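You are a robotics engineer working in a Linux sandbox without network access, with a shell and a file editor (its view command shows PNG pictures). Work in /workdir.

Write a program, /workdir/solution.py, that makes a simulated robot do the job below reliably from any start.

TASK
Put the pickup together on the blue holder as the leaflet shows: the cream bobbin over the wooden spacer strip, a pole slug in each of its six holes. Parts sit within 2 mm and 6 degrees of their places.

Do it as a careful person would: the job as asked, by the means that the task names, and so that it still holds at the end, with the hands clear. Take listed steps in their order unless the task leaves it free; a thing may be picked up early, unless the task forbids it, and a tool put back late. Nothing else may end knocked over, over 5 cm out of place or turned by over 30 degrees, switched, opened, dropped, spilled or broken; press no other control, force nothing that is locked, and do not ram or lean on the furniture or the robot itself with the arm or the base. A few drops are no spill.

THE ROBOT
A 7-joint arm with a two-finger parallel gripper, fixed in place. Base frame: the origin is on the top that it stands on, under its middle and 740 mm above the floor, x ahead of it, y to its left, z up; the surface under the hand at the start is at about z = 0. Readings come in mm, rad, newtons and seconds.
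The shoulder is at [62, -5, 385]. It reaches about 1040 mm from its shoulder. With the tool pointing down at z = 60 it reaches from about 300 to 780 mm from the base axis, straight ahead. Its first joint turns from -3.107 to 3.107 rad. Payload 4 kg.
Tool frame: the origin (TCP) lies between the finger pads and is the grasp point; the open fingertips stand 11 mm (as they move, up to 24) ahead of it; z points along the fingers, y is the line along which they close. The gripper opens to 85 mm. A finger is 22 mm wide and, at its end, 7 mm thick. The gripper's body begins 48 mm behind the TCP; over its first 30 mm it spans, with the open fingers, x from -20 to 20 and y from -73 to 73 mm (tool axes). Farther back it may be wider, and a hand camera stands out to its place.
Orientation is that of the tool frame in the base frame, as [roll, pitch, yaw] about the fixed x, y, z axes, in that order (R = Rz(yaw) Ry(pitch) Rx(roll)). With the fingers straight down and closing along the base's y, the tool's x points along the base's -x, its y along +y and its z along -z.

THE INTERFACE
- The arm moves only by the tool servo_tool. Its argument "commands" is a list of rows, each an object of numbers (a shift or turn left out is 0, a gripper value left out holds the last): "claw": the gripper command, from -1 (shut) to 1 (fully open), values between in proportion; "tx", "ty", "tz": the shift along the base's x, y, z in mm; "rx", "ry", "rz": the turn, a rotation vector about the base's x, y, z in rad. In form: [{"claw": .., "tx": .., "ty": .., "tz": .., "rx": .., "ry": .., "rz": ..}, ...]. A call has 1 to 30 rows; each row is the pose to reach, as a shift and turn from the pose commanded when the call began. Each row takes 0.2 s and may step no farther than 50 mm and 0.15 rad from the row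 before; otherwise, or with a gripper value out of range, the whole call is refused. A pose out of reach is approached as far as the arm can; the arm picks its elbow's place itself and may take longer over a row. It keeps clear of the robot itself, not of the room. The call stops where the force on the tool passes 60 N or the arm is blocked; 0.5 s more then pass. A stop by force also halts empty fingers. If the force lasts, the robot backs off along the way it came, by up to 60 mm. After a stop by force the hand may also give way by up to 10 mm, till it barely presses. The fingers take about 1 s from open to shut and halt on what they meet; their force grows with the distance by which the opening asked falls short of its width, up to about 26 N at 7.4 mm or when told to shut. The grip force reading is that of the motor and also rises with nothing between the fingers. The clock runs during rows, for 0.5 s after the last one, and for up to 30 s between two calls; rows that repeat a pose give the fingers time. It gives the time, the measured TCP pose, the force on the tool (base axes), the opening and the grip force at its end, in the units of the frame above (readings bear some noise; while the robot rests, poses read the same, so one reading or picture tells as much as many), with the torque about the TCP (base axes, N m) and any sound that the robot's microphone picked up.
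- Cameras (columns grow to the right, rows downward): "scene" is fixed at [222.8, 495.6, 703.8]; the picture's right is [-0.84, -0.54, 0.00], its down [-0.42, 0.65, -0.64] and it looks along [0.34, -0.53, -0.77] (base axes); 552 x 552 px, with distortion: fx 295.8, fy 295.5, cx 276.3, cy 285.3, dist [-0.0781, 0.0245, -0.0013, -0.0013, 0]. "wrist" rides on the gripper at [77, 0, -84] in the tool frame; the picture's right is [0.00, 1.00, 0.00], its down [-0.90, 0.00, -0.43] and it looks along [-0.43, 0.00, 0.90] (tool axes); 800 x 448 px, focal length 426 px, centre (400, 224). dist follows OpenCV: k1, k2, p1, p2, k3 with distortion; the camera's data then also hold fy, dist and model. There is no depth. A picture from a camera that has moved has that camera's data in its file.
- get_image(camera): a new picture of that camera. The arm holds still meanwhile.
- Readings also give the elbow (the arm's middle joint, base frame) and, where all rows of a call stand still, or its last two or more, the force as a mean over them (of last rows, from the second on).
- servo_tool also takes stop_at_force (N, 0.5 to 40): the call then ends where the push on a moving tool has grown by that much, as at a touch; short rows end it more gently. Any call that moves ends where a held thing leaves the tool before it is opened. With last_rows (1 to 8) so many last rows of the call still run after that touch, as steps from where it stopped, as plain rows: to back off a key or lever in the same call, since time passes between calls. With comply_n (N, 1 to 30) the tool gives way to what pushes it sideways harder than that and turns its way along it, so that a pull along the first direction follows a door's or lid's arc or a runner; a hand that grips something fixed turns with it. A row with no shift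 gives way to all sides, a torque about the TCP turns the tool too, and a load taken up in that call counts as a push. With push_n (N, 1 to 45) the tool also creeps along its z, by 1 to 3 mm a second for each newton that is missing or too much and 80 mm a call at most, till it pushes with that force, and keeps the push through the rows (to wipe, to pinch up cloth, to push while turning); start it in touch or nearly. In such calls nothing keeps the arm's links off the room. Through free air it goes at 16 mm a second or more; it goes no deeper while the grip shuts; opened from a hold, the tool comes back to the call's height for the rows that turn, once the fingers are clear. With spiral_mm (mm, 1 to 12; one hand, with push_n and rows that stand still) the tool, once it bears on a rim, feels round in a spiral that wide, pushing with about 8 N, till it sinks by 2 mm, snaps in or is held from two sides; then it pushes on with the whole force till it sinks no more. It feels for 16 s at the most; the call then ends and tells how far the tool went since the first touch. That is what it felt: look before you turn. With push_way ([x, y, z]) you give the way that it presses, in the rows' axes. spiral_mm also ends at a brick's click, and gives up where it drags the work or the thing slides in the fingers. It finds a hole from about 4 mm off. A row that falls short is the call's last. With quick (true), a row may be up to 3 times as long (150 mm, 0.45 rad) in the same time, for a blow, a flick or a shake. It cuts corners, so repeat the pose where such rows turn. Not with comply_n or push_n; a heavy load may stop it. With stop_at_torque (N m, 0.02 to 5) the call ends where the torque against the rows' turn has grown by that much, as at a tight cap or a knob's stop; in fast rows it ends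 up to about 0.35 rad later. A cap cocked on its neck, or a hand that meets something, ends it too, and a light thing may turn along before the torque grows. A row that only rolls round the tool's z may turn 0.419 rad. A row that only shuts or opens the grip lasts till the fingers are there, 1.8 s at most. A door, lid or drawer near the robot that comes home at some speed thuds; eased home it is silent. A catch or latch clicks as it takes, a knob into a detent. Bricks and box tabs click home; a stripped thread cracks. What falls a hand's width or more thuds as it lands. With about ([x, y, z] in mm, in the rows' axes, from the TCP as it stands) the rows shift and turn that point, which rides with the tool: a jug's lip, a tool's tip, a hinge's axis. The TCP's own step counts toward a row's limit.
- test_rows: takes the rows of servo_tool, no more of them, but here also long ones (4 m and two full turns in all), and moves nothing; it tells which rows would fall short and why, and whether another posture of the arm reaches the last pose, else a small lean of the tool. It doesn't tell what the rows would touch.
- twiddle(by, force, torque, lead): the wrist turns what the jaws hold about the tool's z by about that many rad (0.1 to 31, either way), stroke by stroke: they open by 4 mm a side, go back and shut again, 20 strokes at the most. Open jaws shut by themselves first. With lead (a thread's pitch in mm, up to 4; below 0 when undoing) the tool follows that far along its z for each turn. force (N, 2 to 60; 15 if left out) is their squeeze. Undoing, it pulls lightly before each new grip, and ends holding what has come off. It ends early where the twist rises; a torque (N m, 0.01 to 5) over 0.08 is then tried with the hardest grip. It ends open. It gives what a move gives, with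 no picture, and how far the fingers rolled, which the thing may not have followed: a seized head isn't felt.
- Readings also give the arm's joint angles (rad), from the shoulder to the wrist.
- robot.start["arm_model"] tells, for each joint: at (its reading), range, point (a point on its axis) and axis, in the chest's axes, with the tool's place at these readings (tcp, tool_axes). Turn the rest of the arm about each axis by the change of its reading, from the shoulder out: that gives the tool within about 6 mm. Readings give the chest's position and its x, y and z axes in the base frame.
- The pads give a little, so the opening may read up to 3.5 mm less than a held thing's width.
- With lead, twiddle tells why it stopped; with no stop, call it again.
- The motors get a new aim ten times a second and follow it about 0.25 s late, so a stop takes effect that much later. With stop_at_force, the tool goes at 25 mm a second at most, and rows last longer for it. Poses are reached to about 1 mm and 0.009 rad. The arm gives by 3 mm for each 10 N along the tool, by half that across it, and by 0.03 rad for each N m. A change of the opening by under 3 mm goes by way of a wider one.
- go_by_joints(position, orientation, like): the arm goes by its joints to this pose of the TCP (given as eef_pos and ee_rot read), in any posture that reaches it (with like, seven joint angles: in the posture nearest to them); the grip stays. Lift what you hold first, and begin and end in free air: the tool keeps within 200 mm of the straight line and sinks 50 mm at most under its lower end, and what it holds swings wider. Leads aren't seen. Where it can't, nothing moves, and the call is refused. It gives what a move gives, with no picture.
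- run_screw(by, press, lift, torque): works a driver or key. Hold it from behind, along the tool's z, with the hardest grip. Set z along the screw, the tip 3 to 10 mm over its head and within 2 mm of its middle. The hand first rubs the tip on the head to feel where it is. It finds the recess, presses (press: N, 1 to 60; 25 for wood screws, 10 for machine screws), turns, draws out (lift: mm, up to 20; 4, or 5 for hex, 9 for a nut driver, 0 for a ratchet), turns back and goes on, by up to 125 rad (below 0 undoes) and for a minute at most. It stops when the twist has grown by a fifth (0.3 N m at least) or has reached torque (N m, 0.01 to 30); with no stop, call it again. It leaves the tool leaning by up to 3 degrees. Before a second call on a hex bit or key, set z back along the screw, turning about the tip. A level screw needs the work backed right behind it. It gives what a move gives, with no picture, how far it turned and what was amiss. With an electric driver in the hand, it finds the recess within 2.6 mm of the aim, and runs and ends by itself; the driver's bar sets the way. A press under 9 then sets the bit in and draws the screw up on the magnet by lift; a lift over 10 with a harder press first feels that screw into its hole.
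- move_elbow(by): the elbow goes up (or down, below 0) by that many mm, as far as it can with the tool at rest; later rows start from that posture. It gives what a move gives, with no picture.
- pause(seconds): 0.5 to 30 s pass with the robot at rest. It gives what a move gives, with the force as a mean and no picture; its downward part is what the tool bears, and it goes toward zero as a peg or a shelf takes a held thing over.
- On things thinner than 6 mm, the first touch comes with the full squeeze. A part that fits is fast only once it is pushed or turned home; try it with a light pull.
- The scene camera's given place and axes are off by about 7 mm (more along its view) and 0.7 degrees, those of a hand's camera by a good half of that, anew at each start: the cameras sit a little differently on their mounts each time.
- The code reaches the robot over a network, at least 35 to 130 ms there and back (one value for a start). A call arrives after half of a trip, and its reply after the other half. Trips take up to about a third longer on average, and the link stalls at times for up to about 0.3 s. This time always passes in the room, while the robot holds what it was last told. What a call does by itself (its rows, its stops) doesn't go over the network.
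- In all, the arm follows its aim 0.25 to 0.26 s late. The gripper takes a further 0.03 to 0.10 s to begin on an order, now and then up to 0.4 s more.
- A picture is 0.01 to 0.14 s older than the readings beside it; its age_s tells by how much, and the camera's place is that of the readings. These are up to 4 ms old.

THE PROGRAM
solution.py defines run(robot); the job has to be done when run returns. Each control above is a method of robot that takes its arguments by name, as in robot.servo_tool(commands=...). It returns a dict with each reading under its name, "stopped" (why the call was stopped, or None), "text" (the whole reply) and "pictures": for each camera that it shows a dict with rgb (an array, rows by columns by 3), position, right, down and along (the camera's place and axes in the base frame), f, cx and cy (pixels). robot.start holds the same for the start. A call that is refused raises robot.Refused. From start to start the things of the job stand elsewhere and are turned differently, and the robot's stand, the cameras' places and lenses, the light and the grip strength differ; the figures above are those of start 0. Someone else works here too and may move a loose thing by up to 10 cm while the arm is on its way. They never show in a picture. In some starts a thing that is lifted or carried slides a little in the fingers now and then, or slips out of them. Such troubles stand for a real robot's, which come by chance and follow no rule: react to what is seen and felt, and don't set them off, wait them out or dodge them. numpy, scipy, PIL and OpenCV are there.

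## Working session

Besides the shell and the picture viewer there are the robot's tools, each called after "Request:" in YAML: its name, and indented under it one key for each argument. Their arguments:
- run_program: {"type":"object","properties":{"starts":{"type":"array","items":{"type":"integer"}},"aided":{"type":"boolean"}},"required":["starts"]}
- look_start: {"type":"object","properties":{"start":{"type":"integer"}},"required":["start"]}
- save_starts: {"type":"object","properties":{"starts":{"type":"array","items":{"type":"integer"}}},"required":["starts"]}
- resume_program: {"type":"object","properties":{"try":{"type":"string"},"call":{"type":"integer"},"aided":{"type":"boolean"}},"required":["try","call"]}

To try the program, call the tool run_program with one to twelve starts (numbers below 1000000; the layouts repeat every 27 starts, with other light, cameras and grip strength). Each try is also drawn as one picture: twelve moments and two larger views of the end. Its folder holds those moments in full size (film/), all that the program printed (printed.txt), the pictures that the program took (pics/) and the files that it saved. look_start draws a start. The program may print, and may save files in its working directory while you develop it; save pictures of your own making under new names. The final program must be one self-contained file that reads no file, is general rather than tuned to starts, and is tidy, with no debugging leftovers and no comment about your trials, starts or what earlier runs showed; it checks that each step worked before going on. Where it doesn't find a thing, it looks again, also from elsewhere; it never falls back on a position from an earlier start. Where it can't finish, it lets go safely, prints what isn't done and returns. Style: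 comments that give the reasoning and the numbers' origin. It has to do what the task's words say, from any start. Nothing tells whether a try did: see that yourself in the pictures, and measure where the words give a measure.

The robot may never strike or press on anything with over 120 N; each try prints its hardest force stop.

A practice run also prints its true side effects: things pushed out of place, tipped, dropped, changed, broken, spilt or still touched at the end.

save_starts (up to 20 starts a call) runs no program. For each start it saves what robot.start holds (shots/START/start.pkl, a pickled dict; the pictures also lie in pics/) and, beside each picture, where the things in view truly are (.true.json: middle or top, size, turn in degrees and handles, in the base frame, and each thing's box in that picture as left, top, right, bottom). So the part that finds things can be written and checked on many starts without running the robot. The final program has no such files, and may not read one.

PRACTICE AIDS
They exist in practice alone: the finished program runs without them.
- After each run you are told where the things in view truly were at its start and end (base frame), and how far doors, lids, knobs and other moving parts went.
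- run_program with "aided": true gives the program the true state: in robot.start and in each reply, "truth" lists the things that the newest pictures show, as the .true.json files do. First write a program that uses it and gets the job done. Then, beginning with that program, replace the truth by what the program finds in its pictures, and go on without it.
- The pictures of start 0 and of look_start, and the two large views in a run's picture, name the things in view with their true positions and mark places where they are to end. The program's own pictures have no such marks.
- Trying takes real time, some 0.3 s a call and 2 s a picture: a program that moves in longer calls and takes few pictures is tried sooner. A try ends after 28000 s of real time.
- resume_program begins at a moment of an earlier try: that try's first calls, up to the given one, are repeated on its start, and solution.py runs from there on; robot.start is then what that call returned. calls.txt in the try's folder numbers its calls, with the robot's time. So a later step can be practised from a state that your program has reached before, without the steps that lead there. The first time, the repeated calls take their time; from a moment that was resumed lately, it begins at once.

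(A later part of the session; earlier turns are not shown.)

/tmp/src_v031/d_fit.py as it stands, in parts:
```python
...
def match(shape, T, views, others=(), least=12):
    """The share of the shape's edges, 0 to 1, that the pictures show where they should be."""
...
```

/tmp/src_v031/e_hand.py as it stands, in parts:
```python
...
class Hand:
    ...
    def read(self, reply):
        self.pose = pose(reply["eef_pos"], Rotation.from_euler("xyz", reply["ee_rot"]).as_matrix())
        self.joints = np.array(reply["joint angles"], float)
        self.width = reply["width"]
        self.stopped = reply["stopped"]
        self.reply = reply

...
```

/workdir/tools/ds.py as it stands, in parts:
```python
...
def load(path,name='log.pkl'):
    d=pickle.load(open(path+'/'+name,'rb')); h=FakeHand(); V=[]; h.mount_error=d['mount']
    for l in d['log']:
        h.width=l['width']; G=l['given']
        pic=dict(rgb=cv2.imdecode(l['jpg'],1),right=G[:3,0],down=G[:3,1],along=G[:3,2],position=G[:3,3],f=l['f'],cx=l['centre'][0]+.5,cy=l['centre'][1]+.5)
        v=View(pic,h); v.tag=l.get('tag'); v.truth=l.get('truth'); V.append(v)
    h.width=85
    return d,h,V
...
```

```bash
cd /workdir && ls shots/0 shots/0/pics 2>/dev/null; python3 - <<'E'
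import json,glob
for f in glob.glob('/workdir/shots/0/**/*.true.json',recursive=True)+glob.glob('/workdir/pics/*true.json')[:0]:
    d=json.load(open(f))
    print(f)
    for t in (d if isinstance(d,list) else d.get('things',d)):
        print(' ',t)
E
cat runs/032_start114/out.txt | head -150
```

```text
shots/0:
pics
start.pkl

shots/0/pics:
000_scene.json
000_scene.png
000_scene.true.json
000_wrist.json
000_wrist.png
000_wrist.true.json
/workdir/shots/0/pics/000_wrist.true.json
  {'name': 'pickup baseplate', 'centre': [710.0, -7.0, 16.0], 'size': [95.0, 38.0, 22.0], 'yaw': 159.0, 'tilt': 6, 'foot_top_z': [0.0, 32.0], 'box': [438, 228, 499, 301]}
  {'name': 'bar magnet', 'centre': [580.0, 135.0, 2.0], 'size': [56.0, 12.0, 4.0], 'yaw': 120.0, 'tilt': 0, 'foot_top_z': [0.0, 4.0], 'box': [591, 129, 652, 167]}
  {'name': 'spacer strip', 'centre': [665.0, -197.0, 19.0], 'size': [70.0, 6.0, 4.0], 'yaw': 135.0, 'tilt': 0, 'foot_top_z': [17.0, 21.0], 'box': [260, 211, 309, 259]}
  {'name': 'black bobbin', 'centre': [480.0, -43.0, 15.0], 'size': [72.0, 18.0, 12.0], 'yaw': -39.0, 'tilt': 0, 'foot_top_z': [9.0, 21.0], 'box': [411, 0, 478, 74]}
  {'name': 'cream bobbin', 'centre': [449.0, 193.0, 6.0], 'size': [72.0, 18.0, 12.0], 'yaw': -160.0, 'tilt': 0, 'foot_top_z': [0.0, 12.0], 'box': [712, 0, 745, 40]}
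  {'name': 'pole slug', 'centre': [513.0, -144.0, 7.0], 'size': [5.0, 5.0, 14.0], 'yaw': 8.0, 'tilt': 0, 'foot_top_z': [0.0, 14.0], 'box': [323, 73, 331, 80]}
  {'name': 'pole slug', 'centre': [557.0, -227.0, 7.0], 'size': [5.0, 5.0, 14.0], 'yaw': -1.0, 'tilt': 0, 'foot_top_z': [0.0, 14.0], 'box': [237, 122, 246, 130]}
  {'name': 'pole slug', 'centre': [483.0, 106.0, 16.0], 'size': [5.0, 5.0, 14.0], 'yaw': 43.0, 'tilt': 0, 'foot_top_z': [9.0, 23.0], 'box': [613, 36, 626, 43]}
  {'name': 'pole slug', 'centre': [560.0, 106.0, 16.0], 'size': [5.0, 5.0, 14.0], 'yaw': 96.0, 'tilt': 0, 'foot_top_z': [9.0, 23.0], 'box': [596, 127, 607, 135]}
  {'name': 'pole slug', 'centre': [626.0, 25.0, 16.0], 'size': [5.0, 5.0, 14.0], 'yaw': 41.0, 'tilt': 0, 'foot_top_z': [9.0, 23.0], 'box': [502, 193, 510, 202]}
  {'name': 'pole slug', 'centre': [710.0, -85.0, 16.0], 'size': [5.0, 5.0, 14.0], 'yaw': -55.0, 'tilt': 0, 'foot_top_z': [9.0, 23.0], 'box': [393, 266, 397, 276]}
  {'name': 'pickup holder', 'centre': [612.0, -53.0, 20.0], 'size': [112.0, 60.0, 22.0], 'yaw': 135.0, 'tilt': 0, 'foot_top_z': [9.0, 31.0], 'box': [365, 120, 493, 243]}
  {'name': 'knob box', 'centre': [463.0, -109.0, 11.0], 'size': [74.0, 44.0, 22.0], 'yaw': 131.0, 'tilt': 0, 'foot_top_z': [0.0, 22.0], 'box': [312, 0, 415, 66]}
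  {'name': 'pickup parts board', 'centre': [612.0, -53.0, 9.0], 'size': [420.0, 180.0, 17.0], 'yaw': 135.0, 'tilt': 0, 'foot_top_z': [0.0, 17.0], 'box': [227, 0, 664, 349]}
  {'name': 'tailpiece', 'centre': [502.0, -233.0, 7.0], 'size': [22.0, 106.0, 13.0], 'yaw': 132.0, 'tilt': 0, 'foot_top_z': [0.0, 13.0], 'box': [168, 8, 276, 113]}
  {'name': 'string box', 'centre': [408.0, -165.0, 9.0], 'size': [78.0, 46.0, 18.0], 'yaw': 138.0, 'tilt': 0, 'foot_top_z': [0.0, 18.0]}
/workdir/shots/0/pics/000_scene.true.json
  {'name': 'pickup baseplate', 'centre': [710.0, -7.0, 16.0], 'size': [95.0, 38.0, 22.0], 'yaw': 159.0, 'tilt': 6, 'foot_top_z': [0.0, 32.0], 'box': [226, 246, 246, 266]}
  {'name': 'bar magnet', 'centre': [580.0, 135.0, 2.0], 'size': [56.0, 12.0, 4.0], 'yaw': 120.0, 'tilt': 0, 'foot_top_z': [0.0, 4.0], 'box': [236, 297, 244, 314]}
  {'name': 'spacer strip', 'centre': [665.0, -197.0, 19.0], 'size': [70.0, 6.0, 4.0], 'yaw': 135.0, 'tilt': 0, 'foot_top_z': [17.0, 21.0], 'box': [275, 221, 282, 235]}
  {'name': 'black bobbin', 'centre': [480.0, -43.0, 15.0], 'size': [72.0, 18.0, 12.0], 'yaw': -39.0, 'tilt': 0, 'foot_top_z': [9.0, 21.0], 'box': [296, 268, 309, 288]}
  {'name': 'cream bobbin', 'centre': [449.0, 193.0, 6.0], 'size': [72.0, 18.0, 12.0], 'yaw': -160.0, 'tilt': 0, 'foot_top_z': [0.0, 12.0], 'box': [253, 336, 280, 349]}
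  {'name': 'pole slug', 'centre': [513.0, -144.0, 7.0], 'size': [5.0, 5.0, 14.0], 'yaw': 8.0, 'tilt': 0, 'foot_top_z': [0.0, 14.0]}
  {'name': 'pole slug', 'centre': [557.0, -227.0, 7.0], 'size': [5.0, 5.0, 14.0], 'yaw': -1.0, 'tilt': 0, 'foot_top_z': [0.0, 14.0]}
  {'name': 'pole slug', 'centre': [483.0, 106.0, 16.0], 'size': [5.0, 5.0, 14.0], 'yaw': 43.0, 'tilt': 0, 'foot_top_z': [9.0, 23.0]}
  {'name': 'pole slug', 'centre': [560.0, 106.0, 16.0], 'size': [5.0, 5.0, 14.0], 'yaw': 96.0, 'tilt': 0, 'foot_top_z': [9.0, 23.0]}
  {'name': 'pole slug', 'centre': [626.0, 25.0, 16.0], 'size': [5.0, 5.0, 14.0], 'yaw': 41.0, 'tilt': 0, 'foot_top_z': [9.0, 23.0]}
  {'name': 'pole slug', 'centre': [710.0, -85.0, 16.0], 'size': [5.0, 5.0, 14.0], 'yaw': -55.0, 'tilt': 0, 'foot_top_z': [9.0, 23.0]}
  {'name': 'pickup holder', 'centre': [612.0, -53.0, 20.0], 'size': [112.0, 60.0, 22.0], 'yaw': 135.0, 'tilt': 0, 'foot_top_z': [9.0, 31.0], 'box': [256, 244, 281, 274]}
  {'name': 'knob box', 'centre': [463.0, -109.0, 11.0], 'size': [74.0, 44.0, 22.0], 'yaw': 131.0, 'tilt': 0, 'foot_top_z': [0.0, 22.0], 'box': [308, 256, 328, 279]}
  {'name': 'pickup parts board', 'centre': [612.0, -53.0, 9.0], 'size': [420.0, 180.0, 17.0], 'yaw': 135.0, 'tilt': 0, 'foot_top_z': [0.0, 17.0], 'box': [233, 217, 313, 320]}
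  {'name': 'tailpiece', 'centre': [502.0, -233.0, 7.0], 'size': [22.0, 106.0, 13.0], 'yaw': 132.0, 'tilt': 0, 'foot_top_z': [0.0, 13.0], 'box': [309, 238, 340, 246]}
  {'name': 'string box', 'centre': [408.0, -165.0, 9.0], 'size': [78.0, 46.0, 18.0], 'yaw': 138.0, 'tilt': 0, 'foot_top_z': [0.0, 18.0], 'box': [329, 253, 353, 276]}
[('baseplate', 0.61), ('black bobbin', 0.64), ('cream bobbin', 0.55), ('spacer strip', 0.57), ('magnet', 0.79), ('pole slug', 0.51), ('pole slug', 0.5), ('pole slug', 0.48), ('pole slug', 0.48), ('pole slug', 0.47), ('pole slug', 0.47)]
== baseplate call 57 t 59
  refit baseplate 0.61>0.56 moved [-0.2 -0.1 -0.1] lean 0.0 T:[0.1 0.1 0.4] tilt 0
  plan cost 1.28 goal 0.0 w 37.8 open 46.8 tip [0.2 0.  3.7] lift 0.0 lean 8
  sighted 0.49 [ 0.54 -0.65 -0.08] tool off [ -4.71  -0.15 -25.69]
  sighted 0.52 [-0.17  0.36  0.02] tool off [-0.   -0.09  0.24]
  shut 38.1 [0.1, -0.4, -0.1]
  grip 38.1 for 37.8
  in hand 0.50 [ 0.26 -0.14  0.17] [-0.1 -0.1  0. ] | 0.50 [ 0.06 -0.14  0.42] [-0.2 -0.1  0. ] T:[ 0.5  0.1 -0.1] tilt 0
  base 0.60 [ 0.31 -0.1  -0.  ] [-0. -0.  0.]
  in hand 0.52 [0.1  0.02 0.12] [-0.   0.1 -0. ] | 0.52 [-0.16  0.05  0.39] [ 0.   0.4 -0. ] T:[-0.   0.2 -0.1] tilt 0
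  base 0.56 [ 0.11 -0.09 -0.  ] [ 0.  -0.  -0.1]
  put (0, 0) [0.27 0.35 0.19] True lift 0.0 [0.1, -0.1, -0.5]
== baseplate call 88 t 129
  base 0.59 [-0.44  0.17 -0.  ] [ 0. -0.  0.]
  refit baseplate 0.56>0.65 moved [-0.2 -0.1  0. ] lean 0.0 T:[ 0.3 -0.2  0.4] tilt 0
  miss [ 0.25 -0.25  0.01] [-0.  0.  0.]
== spacer strip call 96 t 134
  refit spacer strip 0.57>0.62 moved [ 0.1  0.6 -1. ] lean 0.0 T:[ 0.1 -0.1  0.4] tilt 0
  plan cost 0.91 goal 0.0 w 6.2 open 15.2 tip [ 0.  0. -2.] lift 2.6 lean 0
  sighted 0.61 [-0.47 -0.21  0.  ] tool off [  0.85  -0.43 -12.74]
  sighted 0.49 [-0.09  0.05  0.  ] tool off [-0.27 -0.1   0.15]
  shut 6.2 [-1.0, 0.1, 1.2]
  grip 6.2 for 6.2
  in hand 0.51 [-0.01 -0.14  0.08] [-0.  -0.2 -0. ] | 0.54 [-0.   -0.14  0.09] [-0.1 -0.6 -0. ] T:[ 0.2 -0.  -0.7] tilt 0
  base 0.55 [-0.11 -0.28  0.  ] [-0.  0.  0.]
  in hand 0.61 [-0.04  0.02  0.06] [ 0.  -0.2 -0. ] | 0.63 [ 0.51 -0.03 -0.85] [ 0.4 -1.1  0. ] T:[ 0.6  0.4 -0.7] tilt 0
  base 0.57 [-0.18  0.2   0.  ] [-0. -0.  0.]
  put (0, 0) [0.15 0.28 1.99] True lift 2.6 [0.5, 0.2, 0.3]
== spacer strip call 125 t 161
  base 0.58 [-0.38 -0.33  0.03] [-0.   0.  -0.1]
  refit spacer strip 0.62>0.64 moved [-0.5 -0.1  0. ] lean 0.0 T:[0.5 0.2 0.4] tilt 0
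  miss [-0.15  0.19  0.  ] [-0.   0.   0.3]
== magnet call 132 t 167
  refit magnet 0.79>0.74 moved [ 0.  -0.4  0.3] lean 0.0 T:[0.3 0.2 0.4] tilt 0
  plan cost 1.58 goal 0.0 w 12.0 open 21.0 tip [0.  0.  0.9] lift 3.7 lean 0
  sighted 0.02 [0. 0. 0.] tool off [-0.34 -0.18 -9.81]
magnet: it isn't under the fingers
== magnet call 142 t 179
  refit magnet 0.74>0.04 moved [-4.1 -2.   2.5] lean 0.0 T:[-10.1  22.9  -2.1] tilt 0
  search 6 [(array([647., 369.,  11.]), np.float64(0.8))]
  refit magnet 0.80>0.66 moved [-0.   0.2 -0.4] lean 0.0 T:[ 0.6 -0.3  0.4] tilt 0
  plan cost 4.20 goal 0.0 w 12.0 open 21.0 tip [15.2 -0.   6.1] lift 3.2 lean 25
  sighted 0.67 [ 0.3  -0.09  0.14] tool off [ 3.59 -0.01 -7.92]
  sighted 0.57 [0.   0.02 0.  ] tool off [-0.15  0.25  0.25]
  shut 12.1 [1.0, 0.1, 0.5]
  grip 12.1 for 12.0
  in hand 0.85 [ 0.33 -0.12 -0.02] [-0.  -0.  -0.2] | 0.86 [ 0.33 -0.13 -0.1 ] [-0.5 -0.3 -0.1] T:[0.5 0.4 0. ] tilt 0
  base 0.75 [-0.06 -0.04 -0.  ] [-0. -0.  0.]
  in hand 0.81 [ 0.06 -0.26  0.03] [ 0.  -0.   0.1] | 0.85 [ 0.07 -0.23  0.14] [ 0.5 -0.   0.2] T:[ 0.1  0.5 -1. ] tilt 0
  base 0.71 [-0.21  0.11  0.  ] [ 0. -0. -0.]
  put (0, 0) [0.28 0.16 2.55] True lift 3.2 [0.3, -0.3, 0.3]
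== magnet call 190 t 225
  base 0.61 [ 0.19 -0.13  0.  ] [-0.  -0.   0.1]
  refit magnet 0.66>0.65 moved [-0.2  0.2  2.6] lean 0.0 T:[ 0.2 -0.3 -2.3] tilt 0
  miss [-0.43  0.3   2.63] [-0.  0.  1.]
  drag [-1.3  0.9  0. ] True
  felt -1.44
== black bobbin call 203 t 244
  refit black bobbin 0.64>0.60 moved [-0.2  0.   0.6] lean 0.0 T:[ 0.1  0.5 -0.5] tilt 0
  plan cost 0.92 goal 0.0 w 18.5 open 27.5 tip [-8. -0.  7.] lift 0.0 lean 0
  sighted 0.69 [-0.08  0.01  0.  ] tool off [  0.33  -0.92 -12.79]
  sighted 0.71 [-0.14  0.07  0.  ] tool off [0.32 0.23 0.05]
  shut 18.5 [0.6, -0.3, 0.8]
  grip 18.5 for 18.5
  in hand 0.63 [-0.13 -0.16 -0.08] [ 0.   0.  -0.1] | 0.66 [ 0.76 -0.13 -1.11] [ 0.6 -0.6 -0.1] T:[ 0.2 -0.   0.2] tilt 0
  base 0.58 [0.23 0.29 0.  ] [-0.  -0.   0.4]
  in hand 0.60 [ 0.06  0.01 -0.05] [ 0.  -0.  -0.1] | 0.63 [ 0.93  0.03 -1.06] [ 0.5 -0.6 -0.1] T:[0.2 0.2 0.1] tilt 0
  base 0.52 [-0.15  0.23  0.  ] [ 0.  -0.   0.1]
  put (0, 0) [ 0.35 -0.25 -0.26] True lift 0.0 [-0.4, 0.1, 0.6]
== black bobbin call 234 t 276
  base 0.58 [ 0.15 -0.41 -0.01] [-0.  -0.  -0.2]
  refit black bobbin 0.60>0.52 moved [-0.1  0.  -0.1] lean 0.0 T:[ 0.7 -0.7 -0. ] tilt 0
  miss [-0.2   0.43 -0.1 ] [-0.   0.   0.1]
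== cream bobbin call 241 t 281
  refit cream bobbin 0.55>0.61 moved [-0.2  0.  -0.5] lean 0.0 T:[ 0.3  0.5 -0. ] tilt 0
  plan cost 3.01 goal 0.0 w 18.5 open 27.5 tip [20.  -0.   8.5] lift 5.4 lean 0
  sighted 0.69 [-0.19 -0.01  0.  ] tool off [  0.29  -0.2  -10.39]
  sighted 0.65 [ 0.01 -0.3   0.  ] tool off [-0.49  0.55  0.09]
  shut 18.6 [-0.2, -0.1, 0.1]
  grip 18.6 for 18.5
  in hand 0.37 [ 0.45  0.25 -1.31] [-0.  -2.5 -0.1] | 0.62 [ 0.45  0.25 -1.31] [-0.  -2.5 -0.1] T:[ 0.2 -0.1  0.2] tilt 3
  base 0.56 [-0.28  0.37  0.  ] [-0.  -0.   0.3]
  in hand 0.64 [0.05 0.06 0.01] [-0.  -0.1 -0. ] | 0.64 [0.23 0.06 0.18] [ 0.1 -0.2 -0.1] T:[ 0.3 -0.2 -0.5] tilt 1
  base 0.58 [-0.01  0.07  0.  ] [-0.   0.   0.1]
  put (0, 0) [-0.47  0.1   3.91] False lift 5.4 [-0.1, -0.5, -0.5]
== cream bobbin call 271 t 309
  base 0.51 [-0.25  0.06  0.01] [ 0.   0.  -0.5]
  refit cream bobbin 0.61>0.56 moved [ 0.3 -0.2  0.8] lean 0.0 T:[ 0.1 -0.2 -0.4] tilt 0
  miss [-0.12  0.18  0.81] [-0.   0.   0.4]
== pole slug call 278 t 314
  refit pole slug 0.51>0.47 moved [-0.1  0.7 -0.6] lean 0.0 T:[ 0.1 -0.5  0.7] tilt 0
  plan cost 1.28 goal 0.0 w 4.8 open 13.8 tip [-6.  -0.   4.6] lift 8.1 lean 0
  sighted 0.26 [0. 0. 0.] tool off [  0.58  -0.69 -18.37]
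  sighted 0.41 [-0.42  0.3   0.  ] tool off [ 0.26 -0.43  0.09]
  shut 5.0 [0.5, 0.1, 0.5]
  grip 5.0 for 4.8
  in hand 0.37 [-0.01  0.    0.  ] [-0.  0.  0.] | 0.00 [-0.01  0.    0.  ] [-0.  0.  0.] T:[ 0.5 -0.3 -0.6] tilt 0
  base 0.69 [ 0.09 -0.21  0.  ] [-0.  -0.   0.2]
  in hand 0.42 [-0.01  0.01  0.  ] [-0.  0. -0.] | 0.00 [-0.01  0.01  0.  ] [-0.  0. -0.] T:[ 0.6  0.5 -0.2] tilt 1
  base 0.65 [ 0.21 -0.09  0.  ] [-0.  -0.   0.1]
  put (0, 0) [0.26 0.57 7.23] False lift 8.1 [-0.6, 0.2, 0.8]
== pole slug call 307 t 342
  base 0.75 [ 0.32 -0.04  0.01] [-0.  -0.  -0.7]
  stuck? 0.46 [-0.2 -0.5  0.9] True
  refit pole slug 0.47>1.00 moved [0. 0. 0.] lean 0.0 T:[-0.6  0.1 -0.6] tilt 0
  miss [-0.32 -0.27 -0.01] [ 0. -0. -0.]
== pole slug call 314 t 347
  refit pole slug 0.50>0.49 moved [-0.1 -0.  -0.2] lean 0.0 T:[-0.1  0.5  0.3] tilt 0
  plan cost 1.31 goal 0.0 w 4.8 open 13.8 tip [-6.  -0.   5.6] lift 7.1 lean 0
  sighted 0.39 [-0.08 -0.14  0.  ] tool off [  0.57  -0.21 -15.33]
  sighted 0.63 [0.12 0.09 0.  ] tool off [-0.31  0.1   0.8 ]
  shut 4.8 [0.4, -0.2, 0.9]
  grip 4.8 for 4.8
  in hand 0.47 [ 0.01  0.01 -0.  ] [-0.  0.  0.] | 0.00 [ 0.01  0.01 -0.  ] [-0.  0.  0.] T:[ 0.5  0.3 -0.4] tilt 0
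  base 0.72 [-0.12  0.19  0.  ] [-0.  -0.   0.2]
  in hand 0.47 [ 0.05  0.01 -0.  ] [-0.  0. -0.] | 0.00 [ 0.05  0.01 -0.  ] [-0.  0. -0.] T:[-0.  -0.3  0.2] tilt 0
  base 0.71 [-0.   -0.13  0.  ] [-0.  -0.   0.1]
  put (0, 0) [ 0.82  0.34 10.96] True lift 7.1 [-0.7, 0.6, 0.1]
  in hand 0.39 [ 0.01  0.02 -0.  ] [-0.  0.  0.] | 0.00 [ 0.01  0.02 -0.  ] [-0.  0.  0.] T:[ 0.5  0.2 -0.1] tilt 0
  base 0.69 [-0.49 -0.21  0.  ] [-0. -0.  0.]
  put (0, 0) [0.17 0.64 6.76] True lift 7.1 [-0.3, 0.4, 1.1]
== pole slug call 354 t 382
  base 0.75 [ 0.01 -0.85  0.  ] [ 0.   0.  -0.3]
  stuck? 0.42 [0.1 0.3 1. ] True
  refit pole slug 0.49>1.00 moved [0. 0. 0.] lean 0.0 T:[ 0.1  1.1 -0.6] tilt 0
  miss [-0.02  0.78 -0.  ] [ 0. -0.  0.]
== pole slug call 361 t 387
  refit pole slug 0.48>0.52 moved [-0.1 -0.  -0.8] lean 0.0 T:[0.2 0.2 0.7] tilt 0
  plan cost 1.28 goal 0.0 w 4.8 open 13.8 tip [-6.  -0.   4.6] lift 8.1 lean 0
  sighted 0.34 [-0.26 -0.31  0.  ] tool off [ -0.48   0.97 -16.91]
  sighted 0.42 [-0.03  0.25  0.  ] tool off [ 0.37 -0.15 -0.04]
  shut 4.7 [0.2, 0.2, 1.2]
  grip 0.0 for 4.8
pole slug: the fingers didn't get it
  STOP 378 servo_tool stopped in row 1: the held thing left the tool; the commanded pose is now the measured one [544. 450.  58.]
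== pole slug call 379 t 406
  base 0.68 [-0.1   0.25  0.01] [-0.  0.  0.]
  stuck? 0.71 [ 0.2 -0.2 -0.7] False
  refit pole slug 0.00>0.00 moved [0. 0. 0.] lean 0.0 T:[10.2  0.4 -0.6] tilt 0
  refit pole slug 0.52>0.47 moved [0.2 1.1 0. ] lean 0.0 T:[0.2 0.2 0.7] tilt 0
  plan cost 1.30 goal 0.0 w 4.8 open 13.8 tip [-6.  -0.   4.6] lift 8.1 lean 0
  sighted 0.43 [-0.03  0.07  0.  ] tool off [  0.41   0.45 -15.8 ]
  sighted 0.54 [-0.24  0.08  0.  ] tool off [-0.06  0.18 -0.21]
  shut 4.7 [-0.8, -0.6, 1.6]
  grip 4.7 for 4.8
  in hand 0.46 [ 0.    0.01 -0.  ] [-0.  0.  0.] | 0.00 [ 0.    0.01 -0.  ] [-0.  0.  0.] T:[-0.1 -0.3 -0.3] tilt 0
  base 0.72 [-0.14 -0.04  0.  ] [-0.  -0.   0.1]
  in hand 0.51 [-0.02  0.    0.  ] [-0.  0.  0.] | 0.00 [-0.02  0.    0.  ] [-0.  0.  0.] T:[-0.1  0.1 -0.3] tilt 0
  base 0.75 [-0.01  0.03  0.  ] [ 0.  -0.   0.1]
```

```bash
cd /workdir && cat > /tmp/stage.py <<'E'
import pickle,glob,re,numpy as np
np.set_printoptions(precision=1,suppress=True,linewidth=200)
rows={}
for f in sorted(glob.glob('/workdir/runs/03[012]*/log.pkl')):
    try: d=pickle.load(open(f,'rb'))
    except Exception as e: continue
    s=open(f.replace('log.pkl','out.txt')).read()
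    if 'last cream' not in s: continue
    H=d['holder']
    marks=[(m[0],int(m[1])) for m in re.findall(r'== (.*?) call (\d+)',s)]
    first={}
    for n,c in marks: first.setdefault(n,c)
    ends=[first['spacer strip'],first['magnet'],first['black bobbin'],first['cream bobbin'],first['pole slug'],10**6]
    line=f.split('/')[-2]+f' yaw {np.degrees(np.arctan2(H[1,0],H[0,0])):.0f} '
    for name,y0 in (('pickup baseplate',0),('cream bobbin',9.6)):
      for k,e in enumerate(ends):
        if name=='cream bobbin' and k<4: continue
        L=[t for v in d['log'] if v['tag']<=e for t in v['truth'] if t['name']==name]
        q=(np.array(L[-1]['centre'])-H[:3,3])@H[:3,:3]-[0,y0,0]
        rows.setdefault((name,k),[]).append(q[:2]); line+=f'{q[:2]}'.ljust(12)
      line+=' | '
    print(line)
for k,v in rows.items(): print(k,np.mean(v,0).round(2),np.std(v,0).round(2))
E
python3 /tmp/stage.py
```

```text
030_start11 yaw -180 [ 0.4 -0.2] [ 0.4 -0.2] [ 0.4 -0.2] [ 0.4 -0.2] [ 0.4 -0.2] [-0.6 -1.2]  | [ 0.4 -0.8] [-0.6 -1.8]  | 
030_start16 yaw -180 [0.3 1.2]   [-0.7  0.2] [0.3 0.2]   [0.3 0.2]   [0.3 0.2]   [-0.7  0.2]  | [-0.7 -0.4] [-0.7 -0.4]  | 
030_start19 yaw -180 [ 0.1 -0.1] [ 0.1 -1.1] [ 0.1 -1.1] [ 0.1 -0.1] [ 0.1 -0.1] [ 0.1 -1.1]  | [0.1 0.3]   [-0.9 -1.7]  | 
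030_start20 yaw -180 [-0.4  0. ] [-0.4  0. ] [-0.4  0. ] [-0.4  0. ] [-0.4  1. ] [-0.4  1. ]  | [-1.4  0.4] [-1.4  0.4]  | 
030_start21 yaw 135 [0.  0.2]   [0.  0.2]   [0.  0.2]   [0.  0.2]   [0.  0.2]   [0.  0.2]    | [0.  0.5]   [0.  0.5]    | 
030_start4 yaw 135 [-0.4  0.6] [ 0.3 -0.1] [ 0.3 -0.1] [ 0.3 -0.1] [ 0.3 -0.1] [-0.4  0.6]  | [0.3 0.2]   [-1.1  0.2]  | 
031_start17 yaw 135 [-0.2  0.2] [-0.2  0.2] [-0.9 -0.5] [-0.2  0.2] [-0.2  0.2] [-0.9 -0.5]  | [-0.9 -0.2] [-0.9 -0.2]  | 
031_start18 yaw 135 [-0.2 -0.4] [-0.2 -0.4] [-0.2 -0.4] [-0.2 -0.4] [-0.2 -0.4] [-0.2 -0.4]  | [-0.2 -0.1] [-0.9 -0.8]  | 
031_start20 yaw -180 [-0.4  0.1] [-0.4 -0.9] [-0.4 -0.9] [-0.4 -0.9] [-0.4 -0.9] [-1.4  0.1]  | [-1.4 -0.5] [-1.4  0.5]  | 
031_start23 yaw 135 [-0.6 -0.1] [-0.6 -0.1] [-0.6 -0.1] [-0.6 -0.1] [-0.6 -0.1] [-1.3 -0.8]  | [-0.6  0.2] [-2.  -1.2]  | 
031_start24 yaw -180 [0.8 0.3]   [-0.2 -0.7] [-0.2 -0.7] [-0.2  0.3] [-0.2  0.3] [-0.2 -0.7]  | [ 0.8 -0.3] [-0.2 -0.3]  | 
031_start25 yaw 180 [ 1.1 -0.5] [ 1.1 -0.5] [ 1.1 -0.5] [ 1.1 -0.5] [ 1.1 -0.5] [1.1 0.5]    | [ 1.1 -0.1] [ 0.1 -0.1]  | 
031_start26 yaw 135 [0.9 1. ]   [0.9 1. ]   [0.9 1. ]   [0.2 0.3]   [0.2 0.3]   [-0.6  1. ]  | [0.2 0.6]   [-0.5  1.3]  | 
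031_start38 yaw -180 [ 0.2 -0. ] [-0.8 -1. ] [-0.8 -1. ] [-0.8 -0. ] [-0.8 -0. ] [-0.8 -0. ]  | [-0.8  0.4] [-0.8 -0.6]  | 
032_start108 yaw 135 [-0.3  0. ] [ 0.4 -0.7] [1.1 0. ]   [1.1 0. ]   [1.1 0. ]   [0.4 0.7]    | [-0.3  0.3] [ 0.4 -0.4]  | 
032_start109 yaw -180 [-0.1  0. ] [-0.1  0. ] [-0.1  0. ] [-0.1  0. ] [-0.1  0. ] [0.9 0. ]    | [-0.1  0.4] [-0.1  0.4]  | 
032_start110 yaw -180 [-0.7  0.2] [-0.7  0.2] [0.3 0.2]   [0.3 0.2]   [-0.7  0.2] [-0.7 -0.8]  | [-0.7  0.6] [-0.7 -0.4]  | 
032_start111 yaw -180 [0.2 0.7]   [ 0.2 -0.3] [ 0.2 -0.3] [ 0.2 -0.3] [ 0.2 -0.3] [ 0.2 -0.3]  | [0.2 0.1]   [0.2 0.1]    | 
032_start112 yaw 135 [ 0.4 -0.1] [ 0.4 -0.1] [ 0.4 -0.1] [ 0.4 -0.1] [ 0.4 -0.1] [ 0.4 -0.1]  | [1.2 0.9]   [-0.3 -0.5]  | 
032_start113 yaw -180 [-1.1 -0.4] [-1.1 -1.4] [-0.1 -0.4] [-0.1 -0.4] [-0.1 -0.4] [-1.1 -0.4]  | [-0. -1.]   [-1. -1.]    | 
032_start114 yaw -180 [-0.1 -0.1] [-0.1 -1.1] [-0.1 -1.1] [-1.1 -0.1] [-1.1 -0.1] [-1.1 -1.1]  | [-1.1  0.3] [-1.1 -0.7]  | 
032_start115 yaw -180 [0.  0.3]   [0.  0.3]   [0.  0.3]   [0.  0.3]   [0.  0.3]   [ 0.  -0.7]  | [ 0.  -0.3] [-1.  -0.3]  | 
032_start116 yaw -180 [-0.2 -0.1] [-0.2 -0.1] [-0.2 -0.1] [-0.2 -0.1] [-0.2 -0.1] [-0.2 -1.1]  | [-0.2  0.3] [-1.2 -1.7]  | 
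('pickup baseplate', 0) [-0.   0.1] [0.5 0.4]
('pickup baseplate', 1) [-0.1 -0.3] [0.5 0.6]
('pickup baseplate', 2) [ 0.1 -0.2] [0.5 0.5]
('pickup baseplate', 3) [ 0.  -0.1] [0.5 0.3]
('pickup baseplate', 4) [-0. -0.] [0.5 0.4]
('pickup baseplate', 5) [-0.3 -0.2] [0.7 0.7]
('cream bobbin', 4) [-0.2  0.1] [0.7 0.5]
('cream bobbin', 5) [-0.7 -0.4] [0.6 0.8]
```

```bash
cd /workdir && cat > /tmp/drift.py <<'E'
import pickle,glob,re,numpy as np
np.set_printoptions(precision=2,suppress=True,linewidth=200)
rows={}
for f in sorted(glob.glob('/workdir/runs/03[012]*/log.pkl')):
    try: d=pickle.load(open(f,'rb'))
    except Exception as e: continue
    H=d['holder']; r=H[:2,3]-[60,0]; r/=np.linalg.norm(r); B=np.array([r,[-r[1],r[0]]])
    name=None
    for l in open(f.replace('log.pkl','out.txt')):
        m=re.match(r'== (.*?) call',l)
        if m: name=m[1]
        m=re.match(r'  plan cost \S+ goal (\S+)',l)
        m=re.match(r'  put \(0, 0\) \[(.*?)\] (\w+) lift (\S+)',l)
        if m:
            v=np.array(m[1].split(),float)
            ok=v[2]<float(m[3])+0.5
            rows.setdefault((name,bool(ok),m[2],int(round(H[1,3],-2))),[]).append(np.r_[B@v[:2],v[2]-float(m[3])])
for k,v in sorted(rows.items()):
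    if len(v)>3: print(k,len(v),np.mean(v,0),np.std(v,0))
E
python3 /tmp/drift.py; cat src/k_plan.py
```

```text
('baseplate', False, 'True', 400) 4 [0.13 0.15 0.67] [0.34 0.32 0.08]
('baseplate', True, 'True', -100) 5 [0.16 0.07 0.21] [0.15 0.29 0.19]
('baseplate', True, 'True', 400) 11 [0.2  0.08 0.12] [0.31 0.22 0.31]
('black bobbin', True, 'False', 400) 4 [-0.26  0.05 -0.58] [0.13 0.28 0.22]
('black bobbin', True, 'True', -100) 5 [ 0.25  0.17 -0.23] [0.35 0.32 0.25]
('black bobbin', True, 'True', 400) 10 [ 0.26  0.24 -0.27] [0.21 0.32 0.29]
('cream bobbin', False, 'True', 400) 5 [ 0.44 -0.2   6.88] [0.27 0.49 4.15]
('cream bobbin', True, 'False', 400) 4 [-0.03  0.13 -1.51] [0.19 0.22 0.5 ]
('cream bobbin', True, 'True', -100) 6 [ 0.15 -0.14 -0.17] [0.32 0.32 0.25]
('cream bobbin', True, 'True', 400) 8 [ 0.19  0.12 -0.07] [0.16 0.27 0.14]
('magnet', True, 'False', -100) 5 [ 0.3   0.04 -0.78] [0.27 0.16 0.21]
('magnet', True, 'False', 400) 10 [ 0.28 -0.13 -0.91] [0.24 0.22 0.48]
('magnet', True, 'True', 400) 5 [ 0.08 -0.03 -0.34] [0.26 0.21 0.52]
('pole slug', False, 'True', -100) 16 [-0.05 -0.25  2.22] [0.32 0.5  1.38]
('pole slug', False, 'True', 100) 6 [ 0.3  -0.04  2.69] [0.16 0.45 0.98]
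('pole slug', False, 'True', 400) 24 [ 0.31 -0.02  3.18] [0.25 0.25 1.04]
('pole slug', True, 'False', -100) 28 [-0.06  0.02 -1.24] [0.28 0.3  0.32]
('pole slug', True, 'False', 100) 9 [-0.11  0.06 -1.25] [0.17 0.41 0.32]
('pole slug', True, 'False', 400) 65 [-0.02  0.05 -1.19] [0.3  0.31 0.39]
('pole slug', True, 'True', -100) 37 [-0.01 -0.04 -0.15] [0.39 0.37 0.6 ]
('pole slug', True, 'True', 100) 5 [-0.06 -0.03 -0.29] [0.3  0.41 0.5 ]
('pole slug', True, 'True', 400) 20 [-0.02 -0.   -0.81] [0.31 0.29 0.49]
('spacer strip', True, 'False', -100) 4 [ 0.1  -0.   -0.91] [0.21 0.27 0.38]
('spacer strip', True, 'False', 400) 9 [ 0.02  0.12 -0.73] [0.37 0.27 0.24]
('spacer strip', True, 'True', 400) 6 [ 0.01 -0.11 -0.8 ] [0.24 0.29 0.38]


# ---------------------------------------------------------------------------------------------
# Choosing a grasp that works both where a part lies and where it is to go.
# ---------------------------------------------------------------------------------------------

PAD = 11.0      # half a finger's width
RELEASE = 4.0   # by how much the fingers open to let go
LEANS = np.radians([0, 8, -8, 16, -16, 25, -25, 35, -35, 45, -45, 52, -52, 58, -58])
# One finger's underside, as (x, out from the pad's face, back from the tip), and its weight as a
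# share of a full hit. It is 7 mm thick at the end, 14 mm at 18 mm back and 20 mm at 36 mm back.
FINGER = np.array([(x, out, 0, 1 / 14) for x in np.linspace(-PAD, PAD, 7) for out in (0, 3.5, 7)]
                  + [(x, out, back, 1 / 14) for x in (-PAD, PAD) for out in (0, 7)
                     for back in (4, 9, 15, 24)]
                  + [(x, out, back, 1 / 20) for x in np.linspace(-PAD, PAD, 5)
                     for out, back in ((10, 9), (14, 18), (20, 36), (35, 48))])
# Points 4 mm under the spheres round the hand: a sphere's middle, and the way from there.
BELLY = np.array([np.r_[sphere[:3], (sphere[3] + 4) * slanted(k * np.pi / 3, 0.9 * (k < 6))]
                  for sphere in BODY[:8] for k in range(7)])


class Goal:
    """A pose to put a part in, from at most so high (mm), and what it costs to choose it."""

    def __init__(self, T, drop, cost=0.0, seat=False):
        self.pose, self.drop, self.cost, self.seat = T, drop, cost, seat


class Plan:
    """tool: where to grasp; held: the part in the tool's frame; lift: over the goal, to let go."""

    def __init__(self, tool, held, width, opening, goal, lift, cost):
        self.tool, self.held, self.width, self.opening = tool, held, width, opening
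        self.goal, self.lift, self.cost = goal, lift, cost


def closings(part):
    """Lines to close the fingers along: (the part's pose, the line, its angle to the faces)."""
    T = part.pose
    if part.kind is not SLUG:
        stances = [(T, axis) for axis in range(3)]
    elif abs(T[2, 2]) > 0.7:
        stances = [(T @ pose(turn=rot_z(k * np.pi / 12)), 1) for k in range(12)]
    else:
        across = unit(np.cross(UP, T[:3, 2]))
        T = pose(T[:3, 3], np.c_[np.cross(across, T[:3, 2]), across, T[:3, 2]])
        stances = [(T, 1), (T, 2)]
    # Near the end of the arm's reach, the tool has to lean away from the robot.
    outward = unit((part.middle - SHOULDER) * [1, 1, 0])
    far = not reachable(pose(part.middle + 25 * UP, POINT_DOWN), 25)
    for stance, axis in stances:
        normal = stance[:3, axis]
        level, slope = unit(normal * [1, 1, 0]), np.arcsin(min(abs(normal[2]), 1))
        lines = [normal] * bool(0.035 < slope < 0.8) + [level] * bool(slope < 0.9)
        if far and slope < 0.9 and abs(level @ outward) > 0.4 and len(stances) < 4:
            lines += [unit(level + rise * np.sign(level @ outward) * UP) for rise in (0.13, 0.22)]
        for line in lines:
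            yield stance, line, np.arccos(min(abs(line @ normal), 1))


def bites(points, shifts, least):
    """Ways to set the pads on a part's points, which are given in the tool's axes.

    Rows of: the TCP's place, the width, the depth, and a cost. The hold is the better the more
    points touch well inside both pads, and the farther the part could slide before it drops.
    """
    rows = []
    for shift in shifts:
        beside = points[np.abs(points[:, 0] - shift) < PAD + 1]
        # The fingers can't span the baseplate's feet, but may stop over them.
        floor = beside[np.abs(beside[:, 1]) > OPEN / 2 - 3, 2].min(initial=np.inf) - 1.2
        x, y, z = beside[beside[:, 2] < floor].T
        if len(x) < 4:
            continue
        sides = (y > y.max() - 0.3, y < y.min() + 0.3)
        depths = np.r_[least:7:0.5, 7:12]
        tips = max(z[side].min() for side in sides) + depths
        inside = np.minimum(tips[:, None] - z, PAD - np.abs(x - shift)).clip(0, 4)
        firms = np.min([inside[:, side].sum(1) for side in sides], 0).clip(0, 80)
        width, middle = np.ptp(y), (y.max() + y.min()) / 2
        rows += [(shift, middle, tip - tip_ahead(width), width, depth,
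                  2 / np.sqrt(firm) + 4 / (depth + 2) + 0.3 * (width > 45) + (shift / 25) ** 2)
                 for tip, depth, firm in zip(tips, depths, firms) if firm > 2 and tip < floor]
    return rows


def grasps(part):
    """Arrays over all grasps: tool poses, the part's poses, widths, skews and basic costs."""
    # The pads lose a flat side that they overlap by 2 mm, and hold it at 3 mm.
    shifts, slants, least, standing = np.arange(-24, 25, 4), LEANS, 3, False
    if part.kind is SLUG:
        standing = abs(part.pose[2, 2]) > 0.7
        shifts = np.array([-8.5, -6, 0, 6, 8.5]) if standing else np.arange(-14, 15)
        slants, least = (LEANS[:7], 3) if standing else (LEANS, 1.5)
    found = []
    for stance, line, skew in closings(part):
        points = apply(stance, part.kind.shape.skin) - part.middle
        down = unit(line[2] * line - UP)
        for slant in slants:
            ahead = rot(line * slant) @ down
            R = np.c_[np.cross(line, ahead), line, ahead]
            for *place, width, depth, cost in bites(points @ R, shifts, least):
                # Pads that meet a standing slug only at its top can knock it over.
                cost += (1.2 * np.arccos(min(-ahead[2], 1)) + 2 * skew
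                         + 0.4 * max(6 - depth, 0) * standing)
                for turn in (1, -1):
                    # A slug is best seen, and its hole too, on the camera's side of the pads.
                    hidden = 0.04 * abs(turn * place[0] + 6) * standing
                    found.append((pose(part.middle + R @ place, R * [turn, turn, 1]), stance,
                                  width, skew, cost + hidden))
    if not found:
        raise Setback("it offers the fingers no hold")
    return [np.array(column) for column in zip(*found)]


def hand_points(tools, widths, openings):
    """For each tool pose, the points of the fingers and of the underside of the hand's body."""
    tips = np.maximum(tip_ahead(widths), tip_ahead(openings))
    x, out, back = FINGER[:, :3].T
    # The pads' faces sweep in to the part.
    half = np.where(out > 0, openings[:, None], widths[:, None] + 1) / 2
    x, y, z = np.broadcast_arrays(x, half + out, tips[:, None] - back)
    local = np.hstack([np.dstack([x, y, z]), np.dstack([x, -y, z]),
                       np.tile(BELLY[:, :3], (len(tools), 1, 1))])
    points = local @ tools[:, :3, :3].transpose(0, 2, 1) + tools[:, None, :3, 3]
    points[:, -len(BELLY):] += BELLY[:, 3:]
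    return points


class Planner:
    """Weighs grasps of one part against the bench as it is now."""

    WEIGHTS = np.r_[FINGER[:, 3], FINGER[:, 3], np.full(len(BELLY), 0.5)]

    def __init__(self, bench, terrain, part, parts, failed):
        self.bench, self.terrain, self.part, self.failed = bench, terrain, part, failed
        fixed, loose = terrain.ground, terrain.clutter.copy()
        for known in parts:
            loose[terrain.outline(apply(known.pose, known.kind.shape.skin), 2.5)] = 0
        for other in parts:
            if other is not part and not other.seated:
                terrain.stamp(loose, *other.solid)
        self.fixed, self.loose = (cv2.dilate(h, np.ones((3, 3))) for h in (fixed, loose))
        self.near = cv2.dilate(np.maximum(fixed, loose), np.ones((9, 9)))

    def depth(self, heights, points):
        return self.terrain.read(heights, points) - points[..., 2]

    def crowding(self, points):
        """The cost of setting the fingers on loose things, or within 4 mm of anything."""
        hit = (self.depth(self.loose, points) + 0.3).clip(0, 5) @ self.WEIGHTS
        return 1.5 * hit + 0.25 * self.depth(self.near, points).clip(0, 4) @ self.WEIGHTS

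    def picks(self):
        """The grasps that get down to the part, the best first."""
        tools, stances, widths, skews, costs = grasps(self.part)
        for failed in self.failed:
            apart = np.linalg.norm(tools[:, :3, 3] - failed[:3, 3], axis=1)
            across = np.linalg.norm(np.cross(tools[:, :3, 1], failed[:3, 1]), axis=1)
            costs = costs + 1.5 * np.exp(-(apart / 8) ** 2 - (across / 0.3) ** 2)
        openings = np.minimum(widths[:, None] + [9, 6, 3.5], OPEN)
        totals = costs[:, None] + [0, 0.15, 0.6]
        for some in np.array_split(np.arange(len(tools)), len(tools) // 1000 + 1):
            for k in range(3):
                points = hand_points(tools[some], widths[some], openings[some, k])
                gap = -self.depth(self.fixed, points).max(1)
                totals[some, k] += (self.crowding(points) + 0.5 * (1.4 - gap).clip(0)
                                    + 99 * (gap < 0.4))
        costs, openings = totals.min(1), np.choose(totals.argmin(1), openings.T)
        order = np.argsort(costs)[:(costs < 25).sum()]
        return [column[order] for column in (tools, stances, widths, openings, skews, costs)]

    def workable(self, T, width):
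        above = shifted(T, 45 * UP)
        return (abs(spin_of(T)) < 2.8 and reachable(T, 6) and reachable(above, 3)
                and min(self.bench.room(P, width) for P in (T, above)) > 4)

    def plan(self, goals):
        """The cheapest way to get the part to one of the goals, or None."""
        picks, best = self.picks(), None
        # A part held by its corners turns in the fingers; the baseplate's thin edges don't.
        askew = 0.15 if self.part.kind is BASEPLATE else 0.06
        # The magnet falls the last 3 mm into a slot with 1 mm of play: the pads have to centre it.
        widest = 20 if self.part.kind is MAGNET else OPEN
        for first in range(0, len(picks[0]), 300):
            tools, stances, widths, openings, skews, costs = (c[first:first + 300] for c in picks)
            able = np.array([self.workable(T, width) for T, width in zip(tools, openings)])
            helds = np.linalg.inv(tools) @ stances
            for goal in goals:
                bound = best.cost if best else np.inf
                ends = goal.pose @ np.linalg.inv(helds)
                live = np.flatnonzero(able & (costs + goal.cost < bound) & (ends[:, 2, 2] < -0.5)
                                      & ((skews < askew) & (widths < widest) | (not goal.seat)))
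                if not len(live):
                    continue
                points = hand_points(ends[live], widths[live], widths[live] + RELEASE)
                lifts = (self.depth(self.fixed, points).max(1) + 0.6).clip(0)
                points[..., 2] += lifts[:, None]
                totals = (costs[live] + goal.cost + 0.06 * lifts + 99 * (lifts > goal.drop)
                          + (2.5 if goal.seat else 1) * np.arccos(-ends[live, 2, 2].clip(-1, 1))
                          + 1.5 * (self.depth(self.loose, points).clip(0, 5) @ self.WEIGHTS))
                for k in np.argsort(totals)[:40]:
                    n = live[k]
                    total = totals[k] + sum(0.03 * spin_of(T) ** 2 for T in (tools[n], ends[n]))
                    if total < min(bound, 40) and self.workable(ends[n], widths[n]):
                        best = Plan(tools[n], helds[n], widths[n], openings[n], goal, lifts[k], total)
                        bound = total
            if best and best.cost < costs[-1]:
                break
        return best

    def way_out(self):
        """The level shift that takes the part clear of its neighbours, or into easier reach.

        It doesn't go back where the last one came from, nor near the bench's edge.
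        """
        skin = apply(self.part.pose, self.part.kind.shape.skin)
        heights = np.maximum(self.fixed, self.loose)
        wide = cv2.blur(cv2.dilate(heights, np.ones((15, 15))), (15, 15))
        shifts = [rot_z(k * np.pi / 8) @ [18, 0, 0] for k in range(16)]
        return min(shifts, key=lambda shift: (
            self.depth(wide, skin + shift).clip(0, 6).mean()
            + sum(3 * (self.depth(heights, skin + share * shift) - 1).clip(0, 4).mean()
                  for share in (0.3, 0.6, 1))
            + 0.05 * max(np.hypot(*(self.part.middle + shift - SHOULDER)[:2]) - 680, 0)
            + max(-unit(shift) @ self.part.drawn / 18, 0)
            + 9 * (apply(inv(self.terrain.holder), skin + shift)[:, 1].min() < FRONT_EDGE + 20)))

    def press(self, shift):
        """The tool's pose with the shut fingertips on the part's top, to go on by a shift."""
        skin = apply(self.part.pose, self.part.kind.shape.skin)
        top = skin[skin[:, 2] > skin[:, 2].max() - 0.8].mean(0)
        if self.part.tilt < 0.15:
            top[:2] = self.part.middle[:2]
        spots = [(x, y, tip_ahead(0)) for x in (0, 4, -4, 8, -8) for y in (0, 2.5, -2.5, 5, -5)]
        far = not reachable(pose(top + 25 * UP, POINT_DOWN), 25)
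        tilt = 0.2 * far * np.cross(unit((top - SHOULDER) * [1, 1, 0]), UP)[:2]
        turns = [tool_turn(k * np.pi / 12, tilt) for k in range(24)]
        tools = np.array([pose(top - R @ spot, R) for spot in spots for R in turns])
        points = hand_points(tools, *np.zeros((2, len(tools))))
        costs = np.linalg.norm((tools[:, :3, 3] - top)[:, :2], axis=1) / 10
        for moved in (points, points + shift / 2, points + shift):
            costs += self.crowding(moved) + 3 * (self.depth(self.fixed, moved).max(1) + 1).clip(0)
        return next((tools[k] for k in np.argsort(costs)
                     if costs[k] < 20 and self.workable(tools[k], 0)), None)

    def clear_spots(self, length, count):
        """Poses on the board round which so long a part and the fingers have room."""
        holder, spots = self.terrain.holder, []
        x, y = np.mgrid[-length / 2 - 12:length / 2 + 13:2, -34:35:2]
        patch = np.c_[x.ravel(), y.ravel(), 0 * x.ravel()]
        heights = np.maximum(self.fixed, self.loose)
        for x in range(-170, 171, 15):
            for y in range(-55, 66, 15):
                for yaw in np.arange(4) * np.pi / 4:
                    T = holder @ pose([x, y, 0], rot_z(yaw))
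                    over = self.depth(heights, apply(T, patch))
                    # The part itself must lie on the board; the fingers may be beyond its edge.
                    if np.abs(over[(np.abs(patch[:, :2]) < [length / 2 + 8, 22]).all(1)]).max() < 2:
                        spots.append((100 * np.mean(over > 2) + np.hypot(x, y - 20) / 100, T))
        chosen = []
        for _, T in sorted(spots, key=lambda spot: spot[0]):
            if len(chosen) < count and all(np.linalg.norm(offset(T, other) / [60, 60, 1, 1, 1, 0.7])
                                           > 1 for other in chosen):
                chosen.append(T)
        return chosen

    def rims(self):
        """Goals to stand a slug up: clear places just inside the board's back and right edges.

        A lying slug is taken at one corner of the leaning pads. Once it is upright, their other
        corner hangs lower than its foot, and needs the step down to the bench.
        """
        holder, heights = self.terrain.holder, np.maximum(self.fixed, self.loose)
        x, y = np.mgrid[-30:31:2, -30:31:2].reshape(2, -1)
        nearness = np.clip(1 - np.hypot(x, y) / 30, 0, 1) ** 2
        spots = [holder @ pose([*place, 0]) for place in
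                 [(x, 84.5) for x in range(-90, 191, 10)] + [(204.5, y) for y in range(20, 71, 10)]]
        chosen = []
        for T in sorted(spots, key=lambda T: abs(offset(holder, T)[0] - 60) / 200 + nearness @ (
                self.depth(heights, apply(T, np.c_[x, y, 0 * x])) > 1)):
            if len(chosen) < 5 and all(np.linalg.norm(offset(T, other)) > 35 for other in chosen):
                chosen.append(T)
        return [Goal(T @ pose(turn=rot_z(k * np.pi / 2)) @ turn, 0.3, 3)
                for T in chosen for k in range(4) for turn in SLUG.turns]

    def stand_up(self):
        """A plan for a lying slug: to a rim, or to lie where it can be stood up from."""
        rims, goals = self.rims(), []
        plan = self.plan(rims)
        # With nothing in the way, standing it up costs about 7.5.
        if plan and plan.cost < 10.5:
            return plan
        laid = pose(SLUG_RADIUS * UP, rot_y(np.pi / 2)) @ pose(-SLUG.middle)
        for T in self.clear_spots(SLUG_LENGTH, 8):
            later = copy(self)
            later.part = Part(SLUG, T @ laid, 1)
            next_plan = later.plan(rims)
            if next_plan:
                goals += [Goal(T @ laid @ pose(turn=rot_z(half)) @ turn, 0.8, next_plan.cost + 2)
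                          for half in (0, np.pi) for turn in SLUG.turns]
        return self.plan(rims + goals)

    def stopovers(self):
        """Where to put the part down to take it anew, if it can't go straight to its seat."""
        kind = self.part.kind
        spots = self.clear_spots(kind.size.max(), 6)
        # A part that can't be righted at once falls flat when it is let go aslant, or comes to
        # lie on its side if it was upside down.
        goals = []
        for roll, pitch, cost in ((0, 0, 3), (0.35, 0, 4.5), (0.75, 0, 6.5), (1.57, 0, 8),
                                  (0, 1.0, 9)):
            if roll + pitch > max(self.part.tilt - 0.4, 0):
                continue
            for sign in (1, -1) if roll + pitch else (1,):
                R = rot_x(sign * roll) @ rot_y(sign * pitch)
                rest = pose(-(kind.shape.skin @ R[2]).min() * UP, R)
                goals += [Goal(T @ pose(turn=rot_z(half)) @ rest @ turn,
                               0.3 if kind is SLUG else 6, cost)
                          for T in spots for half in (0, np.pi) for turn in kind.turns[::2]]
        return goals
```

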